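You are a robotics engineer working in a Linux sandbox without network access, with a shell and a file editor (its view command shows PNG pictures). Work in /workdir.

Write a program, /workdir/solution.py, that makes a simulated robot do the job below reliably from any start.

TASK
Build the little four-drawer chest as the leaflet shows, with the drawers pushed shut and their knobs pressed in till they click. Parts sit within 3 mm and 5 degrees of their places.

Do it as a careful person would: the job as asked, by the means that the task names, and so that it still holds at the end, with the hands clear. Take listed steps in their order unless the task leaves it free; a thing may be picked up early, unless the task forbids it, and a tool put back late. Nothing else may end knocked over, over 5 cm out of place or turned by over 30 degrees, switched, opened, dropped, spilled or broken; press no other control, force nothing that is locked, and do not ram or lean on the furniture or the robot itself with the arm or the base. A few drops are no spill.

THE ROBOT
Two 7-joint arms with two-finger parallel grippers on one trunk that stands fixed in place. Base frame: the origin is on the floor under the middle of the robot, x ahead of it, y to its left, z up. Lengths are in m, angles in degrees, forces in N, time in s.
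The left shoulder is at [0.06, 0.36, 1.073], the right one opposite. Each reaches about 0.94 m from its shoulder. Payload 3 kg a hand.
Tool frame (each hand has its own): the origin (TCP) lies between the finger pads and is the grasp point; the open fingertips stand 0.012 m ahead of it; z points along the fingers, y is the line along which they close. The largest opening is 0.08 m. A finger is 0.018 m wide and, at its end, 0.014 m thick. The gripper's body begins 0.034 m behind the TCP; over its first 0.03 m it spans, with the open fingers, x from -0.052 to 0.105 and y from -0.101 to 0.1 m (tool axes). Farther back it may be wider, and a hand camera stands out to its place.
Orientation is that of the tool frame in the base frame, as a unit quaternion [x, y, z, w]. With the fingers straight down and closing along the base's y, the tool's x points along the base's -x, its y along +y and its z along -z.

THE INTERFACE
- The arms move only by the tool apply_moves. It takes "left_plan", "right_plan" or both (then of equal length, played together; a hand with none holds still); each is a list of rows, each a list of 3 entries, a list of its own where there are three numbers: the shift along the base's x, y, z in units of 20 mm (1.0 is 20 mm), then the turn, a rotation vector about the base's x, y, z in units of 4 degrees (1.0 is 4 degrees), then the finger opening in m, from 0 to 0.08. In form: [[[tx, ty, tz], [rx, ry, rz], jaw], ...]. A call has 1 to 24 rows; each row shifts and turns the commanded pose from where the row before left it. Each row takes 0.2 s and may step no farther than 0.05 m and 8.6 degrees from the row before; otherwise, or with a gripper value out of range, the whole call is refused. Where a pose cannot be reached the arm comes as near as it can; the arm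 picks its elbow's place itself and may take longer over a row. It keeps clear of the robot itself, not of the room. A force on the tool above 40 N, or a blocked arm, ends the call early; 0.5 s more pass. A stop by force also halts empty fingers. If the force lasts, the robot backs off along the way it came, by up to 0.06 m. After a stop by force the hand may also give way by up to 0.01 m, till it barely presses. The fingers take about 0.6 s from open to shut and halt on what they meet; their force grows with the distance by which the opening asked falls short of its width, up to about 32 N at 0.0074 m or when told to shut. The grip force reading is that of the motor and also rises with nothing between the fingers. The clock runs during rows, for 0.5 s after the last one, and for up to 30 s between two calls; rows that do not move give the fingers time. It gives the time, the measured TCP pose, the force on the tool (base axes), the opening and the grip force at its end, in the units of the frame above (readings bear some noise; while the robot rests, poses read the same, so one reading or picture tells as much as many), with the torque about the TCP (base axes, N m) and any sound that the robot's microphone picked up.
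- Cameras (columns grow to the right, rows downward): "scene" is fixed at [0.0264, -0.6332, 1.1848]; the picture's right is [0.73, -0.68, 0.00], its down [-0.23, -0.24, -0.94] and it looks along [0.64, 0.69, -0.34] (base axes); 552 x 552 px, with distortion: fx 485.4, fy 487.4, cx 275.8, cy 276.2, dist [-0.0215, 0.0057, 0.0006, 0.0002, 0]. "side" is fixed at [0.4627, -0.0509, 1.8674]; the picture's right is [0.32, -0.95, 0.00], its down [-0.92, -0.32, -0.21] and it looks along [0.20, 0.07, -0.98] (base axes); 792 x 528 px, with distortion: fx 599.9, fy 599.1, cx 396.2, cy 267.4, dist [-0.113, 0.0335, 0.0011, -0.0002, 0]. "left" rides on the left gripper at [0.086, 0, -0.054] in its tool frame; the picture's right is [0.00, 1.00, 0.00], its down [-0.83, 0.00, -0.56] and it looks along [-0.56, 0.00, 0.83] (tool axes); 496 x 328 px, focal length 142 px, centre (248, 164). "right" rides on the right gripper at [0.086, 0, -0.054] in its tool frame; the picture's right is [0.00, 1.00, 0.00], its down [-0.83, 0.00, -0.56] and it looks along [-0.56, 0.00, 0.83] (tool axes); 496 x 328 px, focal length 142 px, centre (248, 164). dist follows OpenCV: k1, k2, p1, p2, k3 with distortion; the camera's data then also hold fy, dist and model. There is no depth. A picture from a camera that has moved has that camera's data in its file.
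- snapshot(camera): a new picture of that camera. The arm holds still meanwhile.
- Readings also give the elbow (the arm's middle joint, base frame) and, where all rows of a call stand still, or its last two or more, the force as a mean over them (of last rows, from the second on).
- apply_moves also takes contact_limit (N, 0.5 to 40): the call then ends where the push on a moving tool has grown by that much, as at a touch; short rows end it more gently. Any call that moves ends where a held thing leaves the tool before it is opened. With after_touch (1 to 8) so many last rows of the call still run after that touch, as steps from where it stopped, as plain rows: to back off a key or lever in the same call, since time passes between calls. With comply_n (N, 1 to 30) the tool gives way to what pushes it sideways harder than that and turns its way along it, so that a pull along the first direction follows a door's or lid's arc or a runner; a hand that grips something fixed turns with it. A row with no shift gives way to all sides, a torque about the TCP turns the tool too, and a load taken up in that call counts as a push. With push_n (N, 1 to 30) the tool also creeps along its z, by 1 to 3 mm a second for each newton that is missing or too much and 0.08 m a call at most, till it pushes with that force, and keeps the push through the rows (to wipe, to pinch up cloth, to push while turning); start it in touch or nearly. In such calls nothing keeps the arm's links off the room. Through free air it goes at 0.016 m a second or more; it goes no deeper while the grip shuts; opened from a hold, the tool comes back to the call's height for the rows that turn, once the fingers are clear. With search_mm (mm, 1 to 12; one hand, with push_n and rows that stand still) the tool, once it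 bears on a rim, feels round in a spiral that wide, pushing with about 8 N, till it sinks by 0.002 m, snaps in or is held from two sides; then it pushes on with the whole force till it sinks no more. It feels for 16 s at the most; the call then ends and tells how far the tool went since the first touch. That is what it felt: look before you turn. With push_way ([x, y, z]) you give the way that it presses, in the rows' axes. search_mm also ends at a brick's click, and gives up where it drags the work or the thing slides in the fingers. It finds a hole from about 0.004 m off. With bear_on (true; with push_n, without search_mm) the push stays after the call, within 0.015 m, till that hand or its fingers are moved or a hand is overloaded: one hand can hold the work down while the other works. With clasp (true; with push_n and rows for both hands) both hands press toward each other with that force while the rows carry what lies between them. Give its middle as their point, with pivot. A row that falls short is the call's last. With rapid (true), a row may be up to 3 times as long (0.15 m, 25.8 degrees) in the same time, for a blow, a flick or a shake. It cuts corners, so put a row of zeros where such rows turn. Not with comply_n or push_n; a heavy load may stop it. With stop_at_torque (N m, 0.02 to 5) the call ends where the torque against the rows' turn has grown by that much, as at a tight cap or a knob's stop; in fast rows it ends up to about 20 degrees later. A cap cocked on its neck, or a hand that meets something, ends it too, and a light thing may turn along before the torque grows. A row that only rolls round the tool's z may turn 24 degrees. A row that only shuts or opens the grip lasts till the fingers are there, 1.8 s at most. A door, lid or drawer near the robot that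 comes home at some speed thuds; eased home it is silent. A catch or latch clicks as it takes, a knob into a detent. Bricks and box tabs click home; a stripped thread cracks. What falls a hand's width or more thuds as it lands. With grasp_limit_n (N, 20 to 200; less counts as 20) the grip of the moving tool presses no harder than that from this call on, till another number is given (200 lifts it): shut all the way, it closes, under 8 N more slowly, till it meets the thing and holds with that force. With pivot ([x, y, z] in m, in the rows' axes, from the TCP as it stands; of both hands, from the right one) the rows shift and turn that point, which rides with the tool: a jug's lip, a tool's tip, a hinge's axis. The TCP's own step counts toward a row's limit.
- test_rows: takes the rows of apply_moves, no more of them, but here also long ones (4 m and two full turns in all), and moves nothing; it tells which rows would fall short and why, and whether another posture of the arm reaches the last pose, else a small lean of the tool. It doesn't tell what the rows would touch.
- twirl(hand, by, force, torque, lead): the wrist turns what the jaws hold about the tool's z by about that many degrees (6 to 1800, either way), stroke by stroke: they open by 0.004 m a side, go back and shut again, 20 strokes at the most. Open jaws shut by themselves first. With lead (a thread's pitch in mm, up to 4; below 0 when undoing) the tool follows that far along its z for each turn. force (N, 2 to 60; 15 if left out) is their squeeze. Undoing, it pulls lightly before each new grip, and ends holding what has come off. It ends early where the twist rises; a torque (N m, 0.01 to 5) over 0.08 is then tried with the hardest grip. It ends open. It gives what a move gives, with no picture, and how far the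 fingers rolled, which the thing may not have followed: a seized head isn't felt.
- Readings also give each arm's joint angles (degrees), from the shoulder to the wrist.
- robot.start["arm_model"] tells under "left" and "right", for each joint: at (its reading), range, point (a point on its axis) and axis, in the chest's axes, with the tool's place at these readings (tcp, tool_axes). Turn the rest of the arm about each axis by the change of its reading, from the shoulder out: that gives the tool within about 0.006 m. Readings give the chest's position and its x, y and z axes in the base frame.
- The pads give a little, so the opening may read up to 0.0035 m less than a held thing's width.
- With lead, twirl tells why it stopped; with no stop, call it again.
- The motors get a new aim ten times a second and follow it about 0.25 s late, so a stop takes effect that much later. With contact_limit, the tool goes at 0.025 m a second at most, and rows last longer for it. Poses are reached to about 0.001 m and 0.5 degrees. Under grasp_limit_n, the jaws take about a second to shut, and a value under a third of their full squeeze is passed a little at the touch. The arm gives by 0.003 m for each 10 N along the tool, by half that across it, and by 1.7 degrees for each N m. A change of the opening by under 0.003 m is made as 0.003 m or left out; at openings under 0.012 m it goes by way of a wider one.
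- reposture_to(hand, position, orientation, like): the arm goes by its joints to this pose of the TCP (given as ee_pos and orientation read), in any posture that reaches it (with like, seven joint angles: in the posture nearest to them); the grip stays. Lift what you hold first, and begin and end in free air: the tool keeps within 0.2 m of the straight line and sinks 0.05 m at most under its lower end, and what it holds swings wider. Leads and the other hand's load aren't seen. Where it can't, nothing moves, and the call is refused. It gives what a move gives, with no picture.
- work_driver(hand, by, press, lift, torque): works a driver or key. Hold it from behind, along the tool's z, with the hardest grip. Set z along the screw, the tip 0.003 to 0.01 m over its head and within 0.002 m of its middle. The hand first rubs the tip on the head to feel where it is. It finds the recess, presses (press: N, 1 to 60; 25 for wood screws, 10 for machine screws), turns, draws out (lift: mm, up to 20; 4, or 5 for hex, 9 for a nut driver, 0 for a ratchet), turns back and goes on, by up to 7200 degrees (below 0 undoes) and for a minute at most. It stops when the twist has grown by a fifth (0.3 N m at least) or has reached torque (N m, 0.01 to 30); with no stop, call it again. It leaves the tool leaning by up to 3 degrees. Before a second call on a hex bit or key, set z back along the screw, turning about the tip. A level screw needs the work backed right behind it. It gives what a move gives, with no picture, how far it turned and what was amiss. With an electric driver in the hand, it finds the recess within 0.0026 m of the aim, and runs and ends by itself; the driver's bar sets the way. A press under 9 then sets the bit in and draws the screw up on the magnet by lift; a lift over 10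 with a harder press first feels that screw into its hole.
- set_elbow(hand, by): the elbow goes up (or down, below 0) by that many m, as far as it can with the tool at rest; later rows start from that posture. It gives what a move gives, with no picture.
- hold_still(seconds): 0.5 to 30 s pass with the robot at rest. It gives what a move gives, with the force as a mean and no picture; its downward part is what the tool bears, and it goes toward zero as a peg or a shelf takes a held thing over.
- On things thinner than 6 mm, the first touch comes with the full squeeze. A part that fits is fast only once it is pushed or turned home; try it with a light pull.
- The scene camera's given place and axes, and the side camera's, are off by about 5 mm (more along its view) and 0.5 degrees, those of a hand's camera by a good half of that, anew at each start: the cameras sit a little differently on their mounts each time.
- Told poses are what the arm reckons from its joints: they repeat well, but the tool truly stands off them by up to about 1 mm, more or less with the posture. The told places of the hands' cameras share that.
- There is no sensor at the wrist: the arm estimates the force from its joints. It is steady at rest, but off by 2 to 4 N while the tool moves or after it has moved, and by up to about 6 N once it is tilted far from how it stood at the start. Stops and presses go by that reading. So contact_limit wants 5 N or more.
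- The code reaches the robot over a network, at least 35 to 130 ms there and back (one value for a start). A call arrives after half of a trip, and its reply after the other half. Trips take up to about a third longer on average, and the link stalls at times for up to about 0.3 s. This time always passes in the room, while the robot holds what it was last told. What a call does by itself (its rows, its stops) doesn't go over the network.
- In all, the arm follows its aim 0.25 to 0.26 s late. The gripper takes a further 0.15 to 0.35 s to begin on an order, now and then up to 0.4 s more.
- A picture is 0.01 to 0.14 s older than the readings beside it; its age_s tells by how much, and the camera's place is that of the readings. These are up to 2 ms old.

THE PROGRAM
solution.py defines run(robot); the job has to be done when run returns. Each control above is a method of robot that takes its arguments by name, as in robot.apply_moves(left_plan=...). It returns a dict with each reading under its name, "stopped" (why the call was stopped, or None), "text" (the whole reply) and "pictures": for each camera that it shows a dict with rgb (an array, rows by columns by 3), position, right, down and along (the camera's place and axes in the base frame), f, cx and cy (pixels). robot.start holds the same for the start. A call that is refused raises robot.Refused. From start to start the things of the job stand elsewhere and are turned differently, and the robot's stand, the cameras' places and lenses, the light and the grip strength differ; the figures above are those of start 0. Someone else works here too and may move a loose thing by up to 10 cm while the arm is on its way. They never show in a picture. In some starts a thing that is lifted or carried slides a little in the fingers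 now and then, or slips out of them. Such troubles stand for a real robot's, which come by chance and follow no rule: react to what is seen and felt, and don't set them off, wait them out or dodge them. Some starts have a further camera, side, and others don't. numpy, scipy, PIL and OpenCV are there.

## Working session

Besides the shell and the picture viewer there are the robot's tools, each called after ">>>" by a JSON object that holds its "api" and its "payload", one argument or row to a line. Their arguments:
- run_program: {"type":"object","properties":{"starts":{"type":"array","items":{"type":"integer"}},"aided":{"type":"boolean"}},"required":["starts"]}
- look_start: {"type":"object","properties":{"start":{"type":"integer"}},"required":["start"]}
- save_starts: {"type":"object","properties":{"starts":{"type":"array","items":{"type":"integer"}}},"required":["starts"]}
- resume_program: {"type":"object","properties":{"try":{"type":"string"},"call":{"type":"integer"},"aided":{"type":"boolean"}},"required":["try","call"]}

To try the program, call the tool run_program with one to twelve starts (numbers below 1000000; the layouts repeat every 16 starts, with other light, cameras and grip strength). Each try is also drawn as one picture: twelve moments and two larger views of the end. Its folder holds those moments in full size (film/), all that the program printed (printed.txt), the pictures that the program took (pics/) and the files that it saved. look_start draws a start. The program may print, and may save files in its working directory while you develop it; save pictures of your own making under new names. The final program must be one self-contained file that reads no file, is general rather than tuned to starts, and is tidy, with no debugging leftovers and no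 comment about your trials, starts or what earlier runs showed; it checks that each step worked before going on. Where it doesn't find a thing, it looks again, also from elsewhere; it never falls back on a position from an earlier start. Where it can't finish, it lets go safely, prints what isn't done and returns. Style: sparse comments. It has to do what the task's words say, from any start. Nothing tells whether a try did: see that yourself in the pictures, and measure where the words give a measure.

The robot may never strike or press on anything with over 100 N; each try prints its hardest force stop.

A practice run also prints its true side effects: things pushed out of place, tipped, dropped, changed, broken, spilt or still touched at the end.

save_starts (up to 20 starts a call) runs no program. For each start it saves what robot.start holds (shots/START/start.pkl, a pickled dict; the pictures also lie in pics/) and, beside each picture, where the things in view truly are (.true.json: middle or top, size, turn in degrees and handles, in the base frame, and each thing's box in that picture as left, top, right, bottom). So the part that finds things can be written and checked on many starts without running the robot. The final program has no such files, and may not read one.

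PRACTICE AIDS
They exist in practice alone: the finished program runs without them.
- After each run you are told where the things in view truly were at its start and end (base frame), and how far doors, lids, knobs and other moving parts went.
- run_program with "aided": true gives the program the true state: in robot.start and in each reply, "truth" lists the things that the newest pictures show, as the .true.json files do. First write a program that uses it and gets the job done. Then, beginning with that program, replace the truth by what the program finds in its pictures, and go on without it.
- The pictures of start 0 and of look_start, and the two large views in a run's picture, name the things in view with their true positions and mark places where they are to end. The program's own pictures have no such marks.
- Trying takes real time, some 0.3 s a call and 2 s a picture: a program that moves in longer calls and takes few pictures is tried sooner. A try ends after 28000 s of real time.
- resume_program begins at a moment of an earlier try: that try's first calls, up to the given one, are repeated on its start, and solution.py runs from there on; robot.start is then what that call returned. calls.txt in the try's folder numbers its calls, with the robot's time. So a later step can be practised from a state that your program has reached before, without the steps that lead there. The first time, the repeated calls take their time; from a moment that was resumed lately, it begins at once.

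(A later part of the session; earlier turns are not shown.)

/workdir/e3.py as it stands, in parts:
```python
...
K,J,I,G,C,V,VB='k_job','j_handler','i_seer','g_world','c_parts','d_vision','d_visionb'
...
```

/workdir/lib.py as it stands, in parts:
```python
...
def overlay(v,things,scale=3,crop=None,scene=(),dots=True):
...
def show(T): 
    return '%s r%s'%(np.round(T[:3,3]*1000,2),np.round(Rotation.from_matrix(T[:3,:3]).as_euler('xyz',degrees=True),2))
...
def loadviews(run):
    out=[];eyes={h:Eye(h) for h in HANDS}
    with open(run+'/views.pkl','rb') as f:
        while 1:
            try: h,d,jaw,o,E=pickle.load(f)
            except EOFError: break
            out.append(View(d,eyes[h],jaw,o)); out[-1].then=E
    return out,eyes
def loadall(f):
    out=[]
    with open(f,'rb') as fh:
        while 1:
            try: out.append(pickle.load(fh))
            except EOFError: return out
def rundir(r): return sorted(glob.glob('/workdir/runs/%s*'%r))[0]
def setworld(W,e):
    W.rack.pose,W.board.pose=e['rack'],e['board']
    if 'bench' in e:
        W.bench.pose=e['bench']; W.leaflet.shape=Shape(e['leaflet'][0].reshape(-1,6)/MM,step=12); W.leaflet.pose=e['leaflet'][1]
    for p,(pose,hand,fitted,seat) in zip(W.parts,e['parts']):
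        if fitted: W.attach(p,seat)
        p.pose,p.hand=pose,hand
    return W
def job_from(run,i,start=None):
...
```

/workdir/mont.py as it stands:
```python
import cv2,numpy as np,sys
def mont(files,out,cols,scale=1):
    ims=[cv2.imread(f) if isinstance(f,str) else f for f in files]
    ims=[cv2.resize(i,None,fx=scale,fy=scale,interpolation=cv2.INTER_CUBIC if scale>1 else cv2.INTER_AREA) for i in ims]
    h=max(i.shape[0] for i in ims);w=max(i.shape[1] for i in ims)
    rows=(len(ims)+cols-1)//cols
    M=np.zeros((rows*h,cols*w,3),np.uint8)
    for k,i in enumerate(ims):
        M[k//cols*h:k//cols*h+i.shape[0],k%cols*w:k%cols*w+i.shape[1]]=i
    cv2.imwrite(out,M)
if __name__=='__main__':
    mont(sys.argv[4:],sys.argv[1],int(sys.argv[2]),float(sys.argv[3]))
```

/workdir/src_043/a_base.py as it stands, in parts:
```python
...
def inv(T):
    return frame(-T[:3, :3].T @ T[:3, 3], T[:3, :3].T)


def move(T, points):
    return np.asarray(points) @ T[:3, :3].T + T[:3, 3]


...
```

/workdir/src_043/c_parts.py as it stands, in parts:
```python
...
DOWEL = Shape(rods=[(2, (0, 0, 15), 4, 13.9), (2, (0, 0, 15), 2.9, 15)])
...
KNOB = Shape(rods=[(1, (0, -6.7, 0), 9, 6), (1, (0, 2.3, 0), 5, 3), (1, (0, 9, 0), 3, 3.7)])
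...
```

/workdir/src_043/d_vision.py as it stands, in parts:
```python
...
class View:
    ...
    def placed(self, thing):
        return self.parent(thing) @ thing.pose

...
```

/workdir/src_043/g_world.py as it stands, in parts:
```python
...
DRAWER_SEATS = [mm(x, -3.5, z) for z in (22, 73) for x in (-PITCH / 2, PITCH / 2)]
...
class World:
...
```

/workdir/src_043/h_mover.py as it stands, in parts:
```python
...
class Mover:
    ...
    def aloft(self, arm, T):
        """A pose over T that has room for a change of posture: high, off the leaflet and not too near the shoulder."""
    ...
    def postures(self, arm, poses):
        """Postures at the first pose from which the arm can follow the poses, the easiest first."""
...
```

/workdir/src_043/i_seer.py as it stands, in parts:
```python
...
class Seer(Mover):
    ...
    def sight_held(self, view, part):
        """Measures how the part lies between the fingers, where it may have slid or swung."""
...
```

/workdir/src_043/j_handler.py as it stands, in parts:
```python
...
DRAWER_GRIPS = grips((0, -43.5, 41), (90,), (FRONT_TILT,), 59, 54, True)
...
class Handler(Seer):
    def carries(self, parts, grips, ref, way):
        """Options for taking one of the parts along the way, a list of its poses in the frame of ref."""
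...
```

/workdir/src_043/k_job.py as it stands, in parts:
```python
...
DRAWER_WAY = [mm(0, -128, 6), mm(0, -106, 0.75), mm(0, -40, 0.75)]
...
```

```bash
cd /workdir; python3 tv.py 043_start49 488 600 all | cut -c1-170
```

```text
488.9 r n12 {cl: 7} [504 -301.6 785.8] r[179.9 -46.7 -26.7] F[-7.8 1.1 0.2] w000 
490.2 r n4 [462.4 -280.3 786] r[179.9 -47 -26.8] F[-2.1 1.5 1.6] w000 
#S v79 plinth m0.68 [546.1 -360 738.5] r[-116.7] T[-0.1 1 1.5]
# # fit_drawer
492.4 l n5 [614 -318.3 909.3] r[150 0.3 3.7] F[-0.6 -0.7 -0.4] w000 
498.0 l n24 [306.3 111.2 1050.1] r[-179.9 -0.2 134.6] F[0.2 -0.2 -0.7] w000 
499.2 l n3 [306.2 110.9 1088.2] r[-179.9 -0.2 134.6] F[-0.5 0.3 0.1] w000 
505.7 r n24 [490.7 -520.3 860.4] r[-177.5 -1.7 -129] F[-1.7 -0.7 0.7] w258 
507.0 r n4 [506.9 -537.2 837.2] r[-179.8 0.5 -134.7] F[0 -1.4 1.2] w258 
507.8 r n1 [507.9 -538.2 836.7] r[-179.8 -0.2 -134.7] F[-0.8 1 1.8] w258 
#S v80 drawer m0.85 [538.6 -567 747.1] r[-135.2] T[-0.6 -0 2.2]
509.5 r n5 [508.7 -537.4 812.7] r[-179.8 -0.2 -135.2] F[-0.2 0.3 3.1] w258 
#S v81 drawer m0.80 [538.5 -567 747.2] r[-135.1] T[-0.5 -0 2.1]
511.3 r n5 {cl: 6} [508.3 -537.2 791.1] r[-179.8 -0.2 -135.2] F[-1.4 -1.2 1.3] w258 
512.6 r n1 [508.3 -537.2 791.1] r[-179.8 -0.2 -135.2] F[-1.4 -1.4 1.3] w087 
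513.6 r n2 [508.3 -537.2 791.1] r[-179.8 -0.2 -135.2] F[-1.4 -1.3 1.5] w087 
515.2 r n5 [508.8 -537.1 803.7] r[-179.8 -0.2 -135.2] F[-1.9 0.5 1.5] w087 
517.2 r n7 [456 -590.9 808.9] r[-179.8 -0.2 -135.2] F[0.1 0.8 0.4] w087 
#H v82 drawer m0.68 off [-1.6 0.1 0.4] r[0 0.6 0.1] T[-0.2 -0.5 2]
518.2 r n1 [455.5 -590.8 808.9] r[179.7 -0.6 -135.2] F[-2.1 -0.1 0.9] w087 
520.0 r n6 {cl: 5} [455.9 -591.1 791.3] r[179.8 -0.5 -135.2] F[0.6 0 3.4] w087 TOUCH6
521.1 r n1 [455.9 -591.1 791.3] r[179.8 -0.5 -135.2] F[0.5 0.3 3] w258 
521.9 r n1 [455.9 -591.1 791.3] r[179.8 -0.5 -135.2] F[0.6 0.1 3] w258 
523.2 r n4 [455.5 -590.8 830.9] r[179.8 -0.5 -135.2] F[-0.5 0.5 1.4] w258 
#S v83 drawer m0.77 [486.1 -620.8 747] r[-135.3] T[-0.1 -0.2 2.3]
529.0 r n24 [306.8 -607.6 1088.6] r[180 0 134.9] F[-1.6 0.4 3.2] w258 
534.9 l n24 [599.1 -300.8 937.8] r[151.3 1.6 9.9] F[-0.3 -0.9 0.1] w000 
536.1 l n3 [614.9 -323.2 937.8] r[150 -0 3.4] F[-0.4 -2.1 1.1] w000 
536.8 l n1 [616.2 -322.3 939.2] r[150 0 3.6] F[-0.8 -2.1 1.1] w000 
#S v84 plinth m0.93 [545.2 -358.8 738.8] r[-116.5] T[-0.2 0.8 1.2]
538.7 l n6 [616.1 -321.8 897.5] r[150 0 3.6] F[-0.7 -1.6 0.5] w000 
540.1 l n3 {cl: 6} [616.6 -321.6 889] r[150 0 3.6] F[-1.2 -1.6 1.8] w000 TOUCH3
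541.5 l n4 {p: 26, bear_on: True} [618.5 -322.5 888.7] r[149.4 -0.2 3.5] F[-3.7 1.7 23.7] w000 
543.1 l n5 [615.8 -321.5 910.5] r[149.6 -0.1 3.5] F[-0.2 -2 0.4] w000 
# TROUBLE no way to take a drawer
548.8 l n24 [307.3 111.4 911.2] r[-180 0.3 134.8] F[0.5 -0.2 0.3] w000 
550.8 l n7 [306.6 111.8 1088.2] r[-180 0.3 134.8] F[0 -0.8 -0.5] w000 
555.6 r n20 [473.4 -606.8 898.3] r[-179.9 10.2 74.8] F[-0.6 -1 1.6] w802 
558.8 r n12 [472.9 -606.4 898.5] r[-179.9 10 135.1] F[0.6 -1.3 2.4] w802 
562.2 r n13 [473 -606.5 898.7] r[179.9 10.1 -164.9] F[-0.5 0.8 2.2] w802 
568.2 r n20 [307.7 -607.6 1088.5] r[179.7 0 135] F[-2.7 0.1 1.7] w802 
574.0 l n24 [600.5 -297.1 939.7] r[151.4 1.8 9.8] F[-0.2 -2.3 0.9] w000 
575.2 l n3 [615.8 -320 938.3] r[150.4 -0.1 3.3] F[-0.1 -0.4 -0.3] w000 
#S v88 plinth m0.92 [545.2 -358.8 739.1] r[-116.7] T[-0.2 0.8 0.9]
577.0 l n6 [615 -320.7 897.4] r[149.8 -0.1 3.5] F[-1 -1.3 1.2] w000 
578.5 l n3 {cl: 6} [615.2 -320.3 889] r[149.8 -0.1 3.5] F[0 -1.3 1.4] w000 TOUCH3
579.9 l n4 {p: 26, bear_on: True} [616.7 -320.8 888.9] r[149.4 -0.3 3.5] F[-3.4 2.2 24.7] w000 
581.2 r set_e n0 {hand: right, by: 0.25} [306.7 -607.1 1088.7] r[179.7 0 135] F[-0.6 1.7 2.6] w802 right hand out of reach, approached as far as the a
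582.8 l n5 [615.3 -321.1 910.1] r[149.8 0.1 3.6] F[-1 -1.1 -0.4] w000 
# TROUBLE no way to take a drawer
588.5 l n24 [305.6 112 910.2] r[179.6 0.1 134.7] F[0 -0.8 -0.2] w000 
590.4 l n7 [305.6 112.9 1088.2] r[179.9 -0 134.7] F[-0.3 -0.2 -0.3] w000 
591.3 l n1 [307.1 111 1088.1] r[179.9 -0 134.7] F[-0.4 -0.3 -0.3] w000 
596.0 r n20 [370.4 -708 897.9] r[-179.8 10 75.1] F[0.2 0 2.1] w802 
596.8 r n1 [369.5 -709.8 898.8] r[179.7 9.9 74.5] F[-3.1 -2 0.5] w802 
```

```bash
cd /workdir; python3 tv.py 043_start58 150 300 | cut -c1-150
```

```text
152.4 l n8 {cl: 6} [637.8 464.1 839.6] r[179.8 0.2 -179.7] F[-1.7 -1.8 0] w320 
#H v25 left m0.67 off [-0 -0.6 -0.7] r[-0.3 0 0] T[0.5 0.7 0.5]
#S v25 plinth m0.62 [683.3 111.6 739.5] r[-90.7] T[-0.3 0.4 0.5]
#H v26 left m0.61 off [0.1 -0.6 -0.4] r[-0.2 -0 0] T[0.7 0.5 -0]
#S v26 plinth m0.72 [683.2 111.4 739.4] r[-90.8] T[-0.2 0.6 0.6]
166.7 l n1 [688.3 184.5 860.6] r[-175.2 1.8 179] F[-2 -1.8 -1.9] w120 
168.2 l n3 {cl: 5} [687.9 184.3 852.7] r[-175.3 1.8 179] F[0 -1.3 0.9] w120 TOUCH3
171.0 l n11 {p: 6} [685.8 180.9 844.4] r[180 0.3 179.1] F[-1.2 -0.7 1.7] w120 
172.2 l n3 {p: 12} [686.2 180.5 844.4] r[180 0.5 179] F[-7 -0.1 12.1] w120 
#H v27 left m0.83 off [0.1 -4.6 -0.9] r[-3 0.1 -0] T[1.4 0.8 0.4]
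#S v27 plinth m0.63 [682.5 112.6 739.2] r[-91.5] T[-0.5 1.4 0.8]
#H v28 left m0.73 off [0.1 -4.3 -1] r[-3 0.1 -0.1] T[1 0.4 0.3]
#S v28 plinth m0.56 [681.9 113.1 739.1] r[-91] T[-0.9 0.9 0.9]
#H v29 left m0.70 off [0.3 -7.7 -0.5] r[-4.3 0 -0.1] T[3.7 0.9 0.2]
#S v29 plinth m0.63 [681.6 113.1 739.3] r[-90.9] T[-0.6 0.9 0.7]
#H v30 left m0.57 off [0.3 -7.4 -0.5] r[-4.2 0 -0.1] T[3.4 0.3 0.3]
#S v30 plinth m0.68 [681.6 113.1 739.3] r[-90.9] T[-0.6 0.9 0.7]
178.0 l n1 [686.2 185.9 861.2] r[-174.7 5.6 179.9] F[-1.9 -2.4 -0.6] w120 
179.3 l n3 {cl: 5} [687.1 187.3 855.5] r[-174.8 5.5 179.9] F[-3.2 -0.3 -0.6] w120 TOUCH3
182.1 l n11 {p: 6} [684.6 182.9 849.3] r[-179.6 4.5 179.3] F[-3.5 -1.7 -0.5] w120 
183.3 l n3 {p: 12} [684.9 182.6 848.9] r[-179.6 4.9 179.2] F[-8.7 -0.1 11] w120 
#H v31 left m0.78 off [0.3 -4.9 -1.3] r[-3.9 0 -0.1] T[1.1 0.6 1.4]
#S v31 plinth m0.66 [682 114 739.3] r[-90.9] T[0 1 0.7]
#H v32 left m0.69 off [0.2 -5.2 -1.4] r[-4 0.1 -0.1] T[0.7 0.8 1.7]
#S v32 plinth m0.67 [682.3 114.7 739.2] r[-90.9] T[-0.3 0.3 0.8]
#H v33 left m0.69 off [0.2 -4.8 -1.3] r[-3.8 0.1 -0.2] T[0.6 1 1.2]
#S v33 plinth m0.67 [682.1 114.4 739.2] r[-91.2] T[-0.1 0.6 0.8]
187.8 l n1 [686 188.9 861.8] r[-175 5.3 179.5] F[-1.8 -0.4 0.2] w120 
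189.2 l n3 {cl: 5} [685.5 188.2 855.3] r[-175 5.2 179.7] F[-0.9 -0.8 0.7] w120 TOUCH3
192.1 l n11 {p: 6} [683.4 184.7 846.5] r[-179.9 3.6 179] F[0.4 -1.5 0.7] w120 
193.3 l n3 {p: 12} [684.5 184.4 845.9] r[180 3.1 179] F[0.5 -0.7 11.5] w120 
#H v34 left m0.82 off [0.3 -6.7 -0.8] r[-4.2 0 -0.2] T[2.2 0.1 1]
#S v34 plinth m0.67 [683 116.2 739.2] r[-91.1] T[0 0.8 0.8]
# TROUBLE the left does not go into its seat
#H v35 left m0.62 off [0.2 -5.7 -1.2] r[-4.4 0.1 -0.2] T[0.5 0.5 0.8]
204.9 l n1 [636.6 465 900] r[-180 4.2 -179.1] F[0.2 -0.6 -2.6] w120 
208.3 l n14 {cl: 5} [636.9 465.5 841.5] r[-180 4.1 -179.1] F[-2.6 -2.4 -0.1] w120 TOUCH14
#S v36 left m0.75 [638.7 464.9 748.8] r[-88.9] T[0.3 0.1 0.2]
#S v40 left m0.63 [638.8 464.8 748.8] r[-88.7] T[0.1 0.2 0.2]
#S v41 left m0.57 [639.2 465 748.7] r[-88.8] T[-0.2 -0 0.3]
232.1 l n8 {cl: 6} [638.5 464.8 838.6] r[-179.8 0.2 -178.9] F[-1.1 -2.4 -1.6] w322 
#H v42 left m0.61 off [0.1 0 0] r[-0.3 0 -0.1] T[0.5 0.1 -0.4]
#S v42 plinth m0.65 [682.7 116.8 739.7] r[-91.1] T[-0.7 1.2 0.3]
#H v43 left m0.88 off [0.1 -2.3 -0.2] r[-2.2 0.1 -0] T[1.3 0.2 -0]
#S v43 plinth m0.52 [682.4 117.2 739.6] r[-90.9] T[-0.4 0.8 0.4]
#H v44 left m0.77 off [0.2 -4.6 -0.2] r[-3.4 0.1 -0.1] T[2.1 -0.1 0.2]
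#S v44 plinth m0.68 [682.4 117 739.6] r[-91.1] T[-0.4 1 0.4]
#H v45 left m0.71 off [0.2 -3.1 -0.2] r[-2.4 0.1 -0.1] T[2.1 0.2 0.6]
#S v45 plinth m0.72 [682.7 117 739.3] r[-91.2] T[-0.7 1 0.7]
250.1 l n1 [686 190.3 860.3] r[-174.7 3.9 179.3] F[-0.7 -0.6 -1.2] w120 
251.3 l n3 {cl: 5} [686.9 190.3 853.9] r[-174.9 3.8 179.1] F[-1.9 -0.6 -0.9] w120 TOUCH3
254.2 l n11 {p: 6} [684.1 186.8 849.5] r[-179.7 2.6 178.7] F[-4 -1.3 4.3] w120 
255.4 l n3 {p: 12} [684 186.5 849.1] r[-179.9 2.9 178.6] F[-7.5 -1 12.1] w120 
#H v46 left m0.67 off [0.1 -3.1 0] r[-2.3 0.1 -0] T[2 0.9 0.7]
#S v46 plinth m0.71 [682.1 118.2 739.4] r[-91.4] T[-0.1 0.8 0.6]
#H v47 left m0.73 off [0.1 -2.4 -0] r[-1.9 0.1 -0] T[1 0.8 -0.2]
#S v47 plinth m0.77 [682.2 118.4 739.6] r[-91.5] T[-0.2 0.6 0.4]
#H v48 left m0.67 off [0.1 -2.7 -0.1] r[-2.3 0.1 -0] T[1.6 0.1 0.5]
#S v48 plinth m0.65 [682.2 118.6 739.7] r[-91.4] T[-0.2 0.4 0.3]
#H v49 left m0.64 off [0.2 -3.3 -0] r[-2.4 0.1 -0] T[2 0.6 0.9]
#S v49 plinth m0.72 [682.5 118.6 739.5] r[-91.3] T[-0.5 0.4 0.5]
262.0 l n1 [686.3 192.4 860.4] r[-174.9 4.1 178.8] F[-0.5 -1.5 -1.8] w120 
263.3 l n3 {cl: 5} [686.9 192.2 854.2] r[-175 4 178.8] F[-0.8 -0.8 -0.1] w120 TOUCH3
266.2 l n11 {p: 6} [684.1 188.4 849] r[-179.9 2.9 178.9] F[-2 -1.5 3.3] w120 
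267.4 l n3 {p: 12} [683.9 188.1 848.7] r[180 3 178.9] F[-6.6 -0.4 10.6] w120 
#H v50 left m0.75 off [0.1 -3 -0.1] r[-2.3 0.1 -0.1] T[1.9 0.1 0.2]
#S v50 plinth m0.66 [682.3 120.4 739.5] r[-91.4] T[-0.3 0.6 0.5]
#H v51 left m0.68 off [0.2 -2.6 0.2] r[-1.9 0 -0] T[2.3 0 -0.2]
#S v51 plinth m0.67 [682.3 120.4 739.5] r[-91.4] T[-0.3 0.6 0.5]
#H v52 left m0.68 off [0.1 -2.4 0] r[-2.2 0.1 -0] T[1.4 0.6 0.6]
#S v52 plinth m0.67 [682.4 120.7 739.5] r[-91.3] T[-0.4 0.3 0.5]
271.8 l n1 [686.3 194.8 860.5] r[-175.5 4 178.7] F[-1.4 -2.3 -0.2] w120 
273.1 l n3 {cl: 5} [686.6 193.1 853.7] r[-175 3.7 178.6] F[0.2 -2 -2.3] w120 TOUCH3
276.0 l n11 {p: 6} [685 189.9 844.7] r[179.9 1.9 178.4] F[-1.5 0.1 4.7] w120 
277.2 l n3 {p: 12} [685.2 189.7 844.5] r[180 1.9 178.4] F[-0.6 -0.3 9.7] w120 
#H v53 left m0.66 off [0.1 -2.2 0.1] r[-2.2 0.1 -0] T[0.7 -0 0.1]
#S v53 plinth m0.68 [683.4 121.4 739.4] r[-91.6] T[-0.4 0.6 0.6]
#S v54 plinth m0.60 [682.9 121.8 739.5] r[-91.5] T[0.1 0.2 0.5]
# # fit_panel
# TROUBLE the right is not where it was
#S v55 right m0.45 [638.1 334.8 748.7] r[-89.5] T[-0.1 0.2 0.3]
```

```bash
cd /workdir; cat w10.py; cat lib.py | head -120
```

```text
from lib import *
import sys
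ims=[]
for r in sys.argv[1:]:
    V,_=loadviews(rundir(r)); V=V[:4]
    ch=Chart(V,frame((0,0,0.74)),(0.0,1.2,-1.2,1.2),4*MM)
    im=ch.blend(0,lambda p:p,1e-3); im=np.clip(255*(im/255)**0.6,0,255).astype(np.uint8)[::-1,::-1,::-1].copy()
    for y in np.arange(-1,1.01,0.2):
        u=int((1.2-y)/0.004); cv2.line(im,(u,270),(u,300),(0,255,255)); cv2.putText(im,'%.1f'%y,(u-12,265),0,0.35,(0,255,255))
    cv2.putText(im,r,(5,15),0,0.5,(0,255,255)); ims.append(im)
while len(ims)%2: ims.append(ims[0]*0)
cv2.imwrite('/tmp/a.png',np.vstack([np.hstack(ims[i:i+2]) for i in range(0,len(ims),2)]))
import glob,pickle,json
exec(''.join(open(f).read() for f in sorted(glob.glob('/workdir/src/[a-z]_*.py'))))
from mont import mont
def overlay(v,things,scale=3,crop=None,scene=(),dots=True):
    im=np.clip(255*(v.rgb[:,:,::-1]/255.)**0.75,0,255).astype(np.uint8)
    im=cv2.resize(im,None,fx=scale,fy=scale,interpolation=cv2.INTER_CUBIC)
    allp=[]
    for t in things:
        if t.pose is None: continue
        P,px,n,l,_=v.edges(t,list(things)+list(scene),crowd=0)
        allp.append(px)
        if dots:
            for p in px: cv2.circle(im,tuple(np.round(((p+0.5)*scale-0.5)*16).astype(int)),12,(255,255,0),-1,cv2.LINE_AA,4)
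    if crop=='auto':
        a=np.vstack(allp); crop=(max(0,a[:,0].min()-8),a[:,0].max()+8,max(0,a[:,1].min()-8),a[:,1].max()+8) if len(a) else None
    if crop: im=im[int(crop[2]*scale):int(crop[3]*scale),int(crop[0]*scale):int(crop[1]*scale)]
    return np.ascontiguousarray(im[::-1,::-1])
def truth_things(truth):
    out=[]
    for t in [t for t in truth if 'foot_top_z' in t]:
        x,y,z=t['centre']; T=flat(x,y,t['foot_top_z'][0],t['yaw']); n=t['name']
        m={'chest plinth':(PLINTH,mm(0,0,0)),'left side panel':(LEFT_SIDE,mm(-3,0,0)),'right side panel':(RIGHT_SIDE,mm(3,0,0)),'middle panel':(MIDDLE,mm(0,0,0)),'back panel':(BACK,mm(0,0,0)),'dowel':(DOWEL,mm(0,0,0)),'chest top':(TOP,mm(0,0,0)),'small drawer':(DRAWER,mm(0,0,0)),'drawer knob':(KNOB,mm(0,0,10))}
        if n in m: out.append(Thing(n,m[n][0],T@m[n][1]))
    return out
def show(T): 
    return '%s r%s'%(np.round(T[:3,3]*1000,2),np.round(Rotation.from_matrix(T[:3,:3]).as_euler('xyz',degrees=True),2))
def loadlog(f):
    log=pickle.load(open(f,'rb')); eyes={h:Eye(h) for h in HANDS}
    views=[View(p,eyes[h],r[h+'_gripper_width']) for h,r,p,t in log]
    return log,eyes,views
np.set_printoptions(suppress=True,linewidth=160)
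def loadfit(run):
    log,eyes,views=loadlog(run+'/log.pkl')
    th=truth_things(max([l[3] for l in log],key=len))
    E,Ps=pickle.load(open(run+'/fit.pkl','rb'))
    for h in eyes: eyes[h].pose=E[h]
    for t,P in zip(th,Ps): t.pose=P
    return views,th
def fuse(pairs,ax,val,ur,vr,res=0.1,grid=5,dmax=0.2,scene=(),gamma=0.7):
    """pairs (view,thing); plane axis ax = val (mm) in the part's frame"""
    us=np.arange(ur[0],ur[1],res);vs=np.arange(vr[1],vr[0],-res)
    a,b=[i for i in range(3) if i!=ax]
    P=np.zeros((len(vs),len(us),3));P[...,a]=us[None];P[...,b]=vs[:,None];P[...,ax]=val
    S=np.zeros((len(vs),len(us),3));W=np.zeros((len(vs),len(us),1))+1e-9
    for v,t in pairs:
        T=v.placed(t); X=move(T,P*MM); d=X.mean((0,1))-v.camera[:3,3]; D=np.linalg.norm(d)
        if D>dmax: continue
        c=abs(T[:3,ax]@d/D)
        Xs=X[::5,::5]; m=v.sees(Xs.reshape(-1,3),scene).reshape(Xs.shape[:2])
        m=cv2.resize(m.astype(np.float32),X.shape[1::-1])[...,None]*(c/D**2)**3
        im=v.sample(v.project(X)); S+=im*m; W+=m
    im=np.clip(255*(np.clip(S/W,0,255)/255)**gamma,0,255).astype(np.uint8)[...,::-1].copy()
    for g in np.arange(np.ceil(ur[0]/grid),ur[1]/grid)*grid:
        x=int(round((g-ur[0])/res)); cv2.putText(im,str(int(g)),(x-8,12),0,0.35,(0,255,255))
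        for h in np.arange(np.ceil(vr[0]/grid),vr[1]/grid)*grid: cv2.circle(im,(x,int(round((vr[1]-h)/res))),1,(255,255,0),-1)
    for h in np.arange(np.ceil(vr[0]/grid),vr[1]/grid)*grid: cv2.putText(im,str(int(h)),(0,int(round((vr[1]-h)/res))+4),0,0.35,(0,255,255))
    return im
def loadpic(f,eye,jaw=0.08):
    d=json.load(open(f[:-4]+'.json')); d['rgb']=cv2.imread(f)[:,:,::-1]
    return View(d,eye,jaw)
def loadviews(run):
    out=[];eyes={h:Eye(h) for h in HANDS}
    with open(run+'/views.pkl','rb') as f:
        while 1:
            try: h,d,jaw,o,E=pickle.load(f)
            except EOFError: break
            out.append(View(d,eyes[h],jaw,o)); out[-1].then=E
    return out,eyes
def loadall(f):
    out=[]
    with open(f,'rb') as fh:
        while 1:
            try: out.append(pickle.load(fh))
            except EOFError: return out
def rundir(r): return sorted(glob.glob('/workdir/runs/%s*'%r))[0]
def setworld(W,e):
    W.rack.pose,W.board.pose=e['rack'],e['board']
    if 'bench' in e:
        W.bench.pose=e['bench']; W.leaflet.shape=Shape(e['leaflet'][0].reshape(-1,6)/MM,step=12); W.leaflet.pose=e['leaflet'][1]
    for p,(pose,hand,fitted,seat) in zip(W.parts,e['parts']):
        if fitted: W.attach(p,seat)
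        p.pose,p.hand=pose,hand
    return W
def job_from(run,i,start=None):
    import mock
    e=loadall(rundir(run)+'/troubles.pkl')[i]; n=int(rundir(run).split('start')[-1])%16
    f=mock.Fake(n); f.start.update({k:v for k,v in e['state'].items() if k!='pictures'}); 
    for h in HANDS: f.q[h]=np.radians(f.start[h+'_joint angles']); f.T[h]=frame(f.start[h+'_ee_pos'],Rotation.from_quat(f.start[h+'_orientation']).as_matrix())
    chest=frame(f.start['chest position'],np.array(f.start['chest axes']).T); f.ch={h:Chain(f.start['arm_model'][h],chest) for h in HANDS}
    j=Job(f); setworld(j.world,e); j.station=e['station']
    for a,jaw,E in zip(j.arms,e['jaws'],e['eyes']):
        a.jaw=jaw; a.eye.pose=E; a.held=next((p for p in j.world.parts if p.hand==a.hand),None)
        if e['steadying']==a.hand: j.steadying=a
    return j
```

```bash
cd /workdir; cat > w11.py <<'EOF'
"""overlay events: w11.py RUN n n n  (view numbers): the estimate after the event"""
from lib import *
import sys
d=rundir(sys.argv[1]); V,eyes=loadviews(d); E=loadall(d+'/events.pkl'); ims=[]
for n in map(int,sys.argv[2:]):
    e=[e for e in E if e['n']==n][0]; W=setworld(World(),e); v=V[n]; v.eye.pose=e['eye']; p=W.parts[e['i']]; p.pose=e['after']
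    ims.append(overlay(v,[p],3,(110,390,60,290),W.scene))
while len(ims)%2: ims.append(ims[0]*0)
cv2.imwrite('/tmp/a.png',np.vstack([np.hstack(ims[i:i+2]) for i in range(0,len(ims),2)]))
EOF
python3 w11.py 043_start58 42 44
```

```text
(no output)
```

View /tmp/a.png

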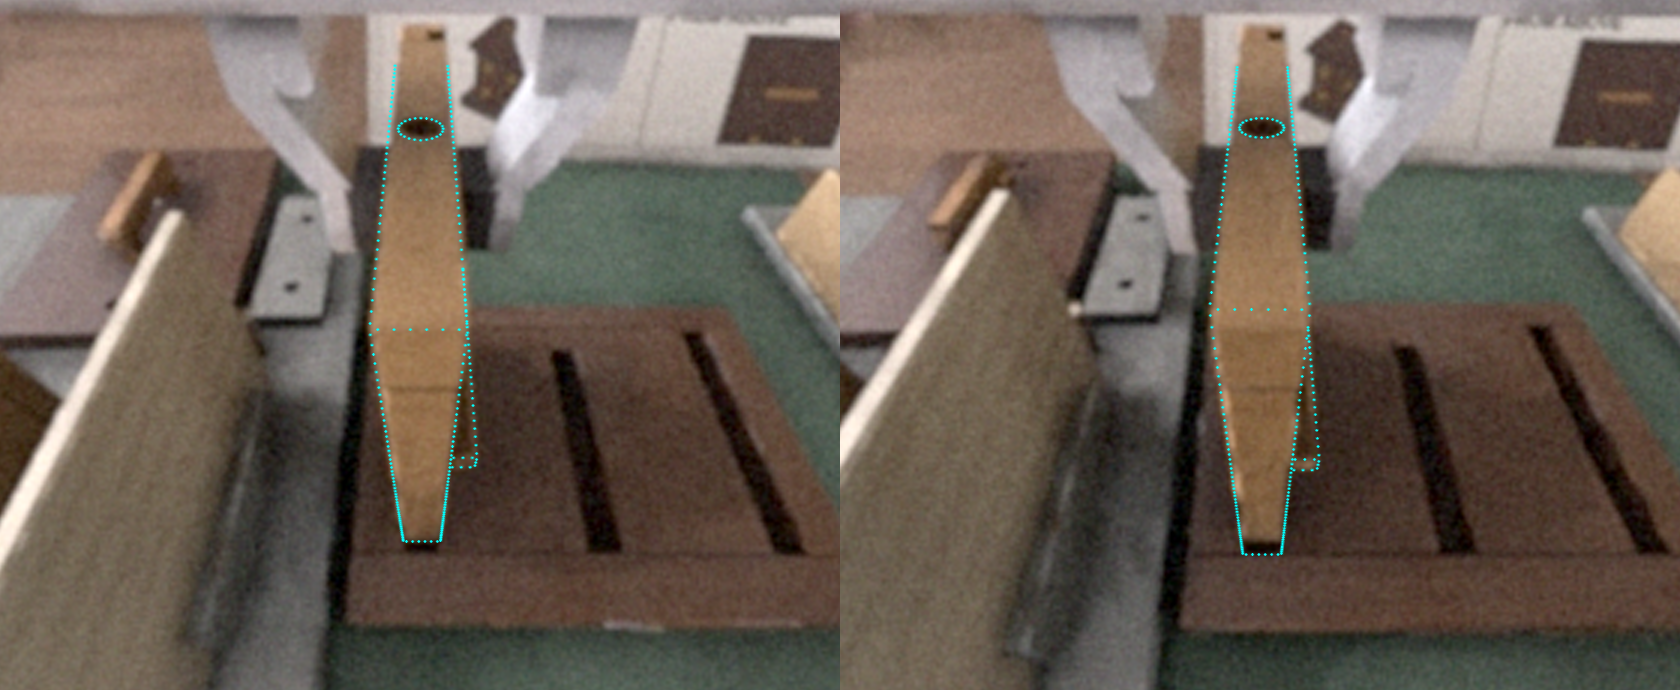

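```bash
cd /workdir; cat > q11.py <<'EOF'
"""replay held sights on aided runs; error to truth"""
from lib import *
import sys,collections
from multiprocessing import Pool
def truth_err(v,p,truth):
    c=move(v.placed(p),p.shape.middle)
    ts=[t for t in truth if 'centre' in t and p.name.split()[0] in t['name'] and ('knob' in t['name'])==(p.name=='knob')]
    if not ts: return None
    t=min(ts,key=lambda t:np.linalg.norm(np.array(t['centre'])-c))
    return (np.array(t['centre'])-c)@v.placed(p)[:3,:3]*1e3,t
def one(d):
    V,eyes=loadviews(d); E=loadall(d+'/events.pkl'); out=[]; last=None; s=Seer.__new__(Seer)
    for e in E:
        if e['kind']!='held':
            if last and e['i']==last[0]: last=None
            continue
        if not e['truth']: continue
        W=setworld(World(),e); v=V[e['n']]; v.eye.pose=e['eye']; p=W.parts[e['i']]
        if p.shape in (DOWEL,KNOB) and len(sys.argv)<2: continue
        p.pose=e['before']; p.gripped=last[1] if last and last[0]==e['i'] else e['before']
        s.world=W; s.sight_held(v,p); last=(e['i'],p.gripped)
        r=truth_err(v,p,e['truth'])
        if r: out.append((d.split('/')[-1],e['n'],p.name,p.match,r[0],r[1].get('tilt'),np.degrees(np.arccos(min(1,v.placed(p)[2,2])))))
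    return out
if __name__=='__main__':
    ds=[d for d in sorted(glob.glob('/workdir/runs/0[34]*')) if glob.glob(d+'/events.pkl')]
    R=sum(Pool(8).map(one,ds),[])
    for name in sorted({r[2] for r in R}):
        X=np.array([r[4] for r in R if r[2]==name]); m=np.median(X,0)
        print(name,len(X),'median',m.round(1),'rms',np.sqrt(((X-m)**2).mean(0)).round(2),'n>1.5',(np.abs(X-m)>1.5).any(1).sum(),'n>2.5',(np.abs(X-m)>2.5).any(1).sum())
        for r in R:
            if r[2]==name and (np.abs(r[4]-m)>2).any(): print('   ',r[0],r[1],'m%.2f'%r[3],r[4].round(1),r[5],round(r[6],1))
EOF
nproc; time python3 q11.py
```

```text
2
back panel 36 median [ 0.  -0.3  0.5] rms [0.84 0.6  1.45] n>1.5 7 n>2.5 2
    043_start58 74 m0.88 [ 1.2  0.3 -3.7] 0 0.6
    043_start58 75 m0.85 [ 2.  -0.5 -4.3] 1 0.0
drawer 114 median [0.5 0.2 1.2] rms [0.67 8.93 1.85] n>1.5 19 n>2.5 9
    040_start42 84 m0.28 [  1.1 -16.9  -5.7] 54 9.0
    040_start42 85 m0.27 [  0.4 -15.5  -4.1] 67 0.0
    040_start42 86 m0.12 [  0.8 -32.9 -11. ] 28 8.3
    040_start42 87 m0.15 [  1.5 -37.3  -3.5] 34 0.3
    040_start42 88 m0.13 [  0.9 -35.6   3.6] 38 0.0
    040_start42 89 m0.25 [  1.1 -35.2   4.3] 38 0.0
    040_start42 90 m0.11 [  1.1 -34.4   5.2] 40 0.0
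    040_start42 91 m0.21 [  1.3 -34.2   5.7] 40 0.0
    040_start42 92 m0.22 [  2.  -32.8   8. ] 45 0.0
    040_start44 91 m0.65 [0.6 2.2 1.9] 90 0.0
left side panel 74 median [-0.2  0.4  0.5] rms [1.13 1.02 0.61] n>1.5 20 n>2.5 8
    030_start17 57 m0.87 [ 2.6 -1.1  1.1] 0 0.0
    030_start17 58 m0.92 [ 2.9 -1.   1. ] 1 0.0
    030_start17 59 m0.83 [ 3.  -0.9  1.1] 1 0.8
    033_start17 20 m0.90 [ 2.7 -0.1  1. ] 0 0.1
    033_start17 21 m0.92 [ 2.9 -0.2  0.8] 0 0.0
    033_start17 22 m0.89 [3.2 0.5 0.9] 1 0.0
    033_start26 25 m0.94 [ 1.9 -0.1  1.2] 0 0.0
    033_start26 26 m0.88 [ 2.  -0.1  1.4] 0 0.0
    033_start26 27 m0.91 [ 1.9 -0.9  0.9] 0 0.1
    043_start58 29 m0.70 [-1.   3.7  0.3] 3 1.1
    043_start58 30 m0.57 [-0.4  3.4  0.3] 4 0.5
middle panel 68 median [-0.1 -0.   1.1] rms [0.97 0.81 0.95] n>1.5 15 n>2.5 1
    030_start17 70 m0.83 [ 2.1 -1.5  1.9] 1 0.0
    030_start17 71 m0.88 [2.3 0.7 1.9] 1 0.2
    033_start17 35 m0.78 [ 2.3 -0.4  1.9] 0 0.0
    033_start17 36 m0.78 [ 2.  -1.5  2.1] 1 0.3
    033_start24 40 m0.68 [-0.5  1.3 -1. ] 0 0.0
    033_start26 43 m0.86 [ 1.6 -1.7  3.2] 2 1.4
    033_start26 44 m0.78 [ 1.7 -1.2  3.8] 0 0.0
    033_start26 45 m0.84 [ 1.5 -1.5  3.2] 1 0.0
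right side panel 102 median [-0.2  0.   0.5] rms [0.85 0.63 0.63] n>1.5 12 n>2.5 0
    033_start17 26 m0.90 [ 1.9 -1.   1.2] 0 0.0
top 26 median [-0.1  0.1  0.9] rms [0.68 0.64 0.69] n>1.5 4 n>2.5 0
real	0m59.340s
user	1m47.238s
sys	0m5.131s
```

```bash
cd /workdir; cat > u12.py <<'EOF'
from lib import *
import time
j=job_from('043_start49',1); W=j.world; j.steadying=None
print([ (a.hand,show(a.pose),np.degrees(a.joints).round()) for a in j.arms])
chest=W.chest; arm=j.arms[1]
print('station',show(inv(W.bench.pose)@chest.pose))
for si,seat in enumerate(DRAWER_SEATS):
  way=[seat@X for X in DRAWER_WAY]
  for d in W.drawers:
    if d.fitted: continue
    ops=list(j.carries([d],DRAWER_GRIPS,chest,way))
    for a,poses,_ in ops:
        high=j.aloft(a,poses[0])
        print(si,show(inv(W.board.pose)@d.pose),a.hand,len(j.postures(a,poses)),len(j.postures(a,[high]+poses)), [len(j.postures(a,poses[:k])) for k in range(1,9)])
    if not ops: print(si,show(inv(W.board.pose)@d.pose),'no option')
EOF
python3 u12.py
```

```text
[('left', '[ 615.3 -321.1  910.1] r[149.85   0.15   3.64]', array([  38.,   72.,   28.,   38.,   -7.,   49., -132.])), ('right', '[ 308.  -607.4 1088.3] r[179.74   0.02 134.97]', array([-54., -37.,   8., 150.,   6.,  66.,  -5.]))]
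station [ 94.87 -12.18   0.81] r[ -0.     0.   -71.48]
0 [-35.11  47.33   9.  ] r[-0.   -0.    0.09] no option
0 [35.86 46.66  9.  ] r[-0.   -0.   -0.13] no option
0 [108.94  46.75   9.  ] r[-0.   -0.   -0.18] right 0 0 [0, 0, 0, 0, 0, 0, 0, 0]
1 [-35.11  47.33   9.  ] r[-0.   -0.    0.09] no option
1 [35.86 46.66  9.  ] r[-0.   -0.   -0.13] no option
1 [108.94  46.75   9.  ] r[-0.   -0.   -0.18] right 0 0 [0, 0, 0, 0, 0, 0, 0, 0]
2 [-35.11  47.33   9.  ] r[-0.   -0.    0.09] no option
2 [35.86 46.66  9.  ] r[-0.   -0.   -0.13] no option
2 [108.94  46.75   9.  ] r[-0.   -0.   -0.18] right 0 0 [0, 0, 0, 0, 0, 0, 0, 0]
3 [-35.11  47.33   9.  ] r[-0.   -0.    0.09] no option
3 [35.86 46.66  9.  ] r[-0.   -0.   -0.13] no option
3 [108.94  46.75   9.  ] r[-0.   -0.   -0.18] right 0 0 [0, 0, 0, 0, 0, 0, 0, 0]
```

```bash
cd /workdir; cat q6.py; python3 q6.py 2>&1 | cut -c1-220
```

```text
from lib import *
for d in sorted(glob.glob('runs/0*')):
    try: E=loadall(d+'/troubles.pkl')
    except Exception: continue
    L=[l for l in open(d+'/trace.txt') if l[0]!='#']
    for e in E:
        if 'slipped' in e['msg']:
            s=e['state']; t=s['time_s']; prev=[l for l in L if float(l.split()[0])<t-0.01][-1]; h='left' if prev.split()[1]=='l' else 'right'
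            p=np.array(re.search(r'\[([-\d. ]+)\] r',prev).group(1).split(),float)
            print(d[5:],e['msg'][4:16],'dt %.1f'%(t-float(prev.split()[0])),np.round(np.array(s[h+'_ee_pos'])*1e3-p),s[h+'_gripper_width'],(s['stopped'] or '')[:110], re.findall('heard.*',s['text']))
026_start12 top slipped  dt 1.7 [ -0.   0. 120.] 0.0 stopped in row 6 (left hand): the held thing left the tool; the commanded pose is now the measured one []
027_start12 middle panel dt 1.8 [ -0.   0. 106.] 0.0 stopped in row 5 (left hand): the held thing left the tool; the commanded pose is now the measured one []
027_start12 top slipped  dt 1.4 [ 0. -0. 94.] 0.0 stopped in row 5 (left hand): the held thing left the tool; the commanded pose is now the measured one []
027_start14 top slipped  dt 1.5 [ 0. -0. 86.] 0.0 stopped in row 5 (left hand): the held thing left the tool; the commanded pose is now the measured one []
027_start14 drawer slipp dt 2.3 [-17.   0.  28.] 0.044 stopped in row 9 (right hand): the held thing left the tool; the commanded pose is now the measured one []
027_start5 middle panel dt 1.8 [-0. -0. 73.] 0.0 stopped in row 4 (left hand): the held thing left the tool; the commanded pose is now the measured one []
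027_start5 middle panel dt 1.8 [-0.  1. 92.] 0.0 stopped in row 5 (left hand): the held thing left the tool; the commanded pose is now the measured one []
027_start5 back panel s dt 1.5 [-0.  0. 87.] 0.0 stopped in row 4 (left hand): the held thing left the tool; the commanded pose is now the measured one []
027_start5 top slipped  dt 1.6 [-0.  0. 79.] 0.0 stopped in row 4 (left hand): the held thing left the tool; the commanded pose is now the measured one []
030_start20 right side p dt 1.8 [ 0.  0. 86.] 0.0 stopped in row 4 (left hand): the held thing left the tool; the commanded pose is now the measured one []
030_start24 right side p dt 2.5 [  2.  -8. 115.] 0.0 stopped in row 8 (left hand): the held thing left the tool; the commanded pose is now the measured one ['heard: thud']
033_start27 left side pa dt 0.5 [-0. -0.  0.] 0.0 stopped in row 1 (left hand): the held thing left the tool; the commanded pose is now the measured one []
040_start33 drawer slipp dt 1.7 [-51. -52.   6.] 0.0 stopped in row 7 (right hand): the held thing left the tool; the commanded pose is now the measured one []
040_start42 drawer slipp dt 3.1 [-30.  -1.  41.] 0.0 stopped in row 12 (right hand): the held thing left the tool; the commanded pose is now the measured one []
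040_start44 dowel slippe dt 1.5 [ 0.  0. 79.] 0.0 stopped in row 4 (left hand): the held thing left the tool; the commanded pose is now the measured one []
040_start44 drawer slipp dt 1.8 [  0. -75.   7.] 0.0 stopped in row 7 (right hand): the held thing left the tool; the commanded pose is now the measured one []
040_start47 dowel slippe dt 1.2 [  9. -40.  15.] 0.0 stopped in row 4 (right hand): the held thing left the tool; the commanded pose is now the measured one []
040_start47 left side pa dt 5.7 [  59. -290.   26.] 0.0 stopped in row 24 (left hand): the held thing left the tool; the commanded pose is now the measured one []
```

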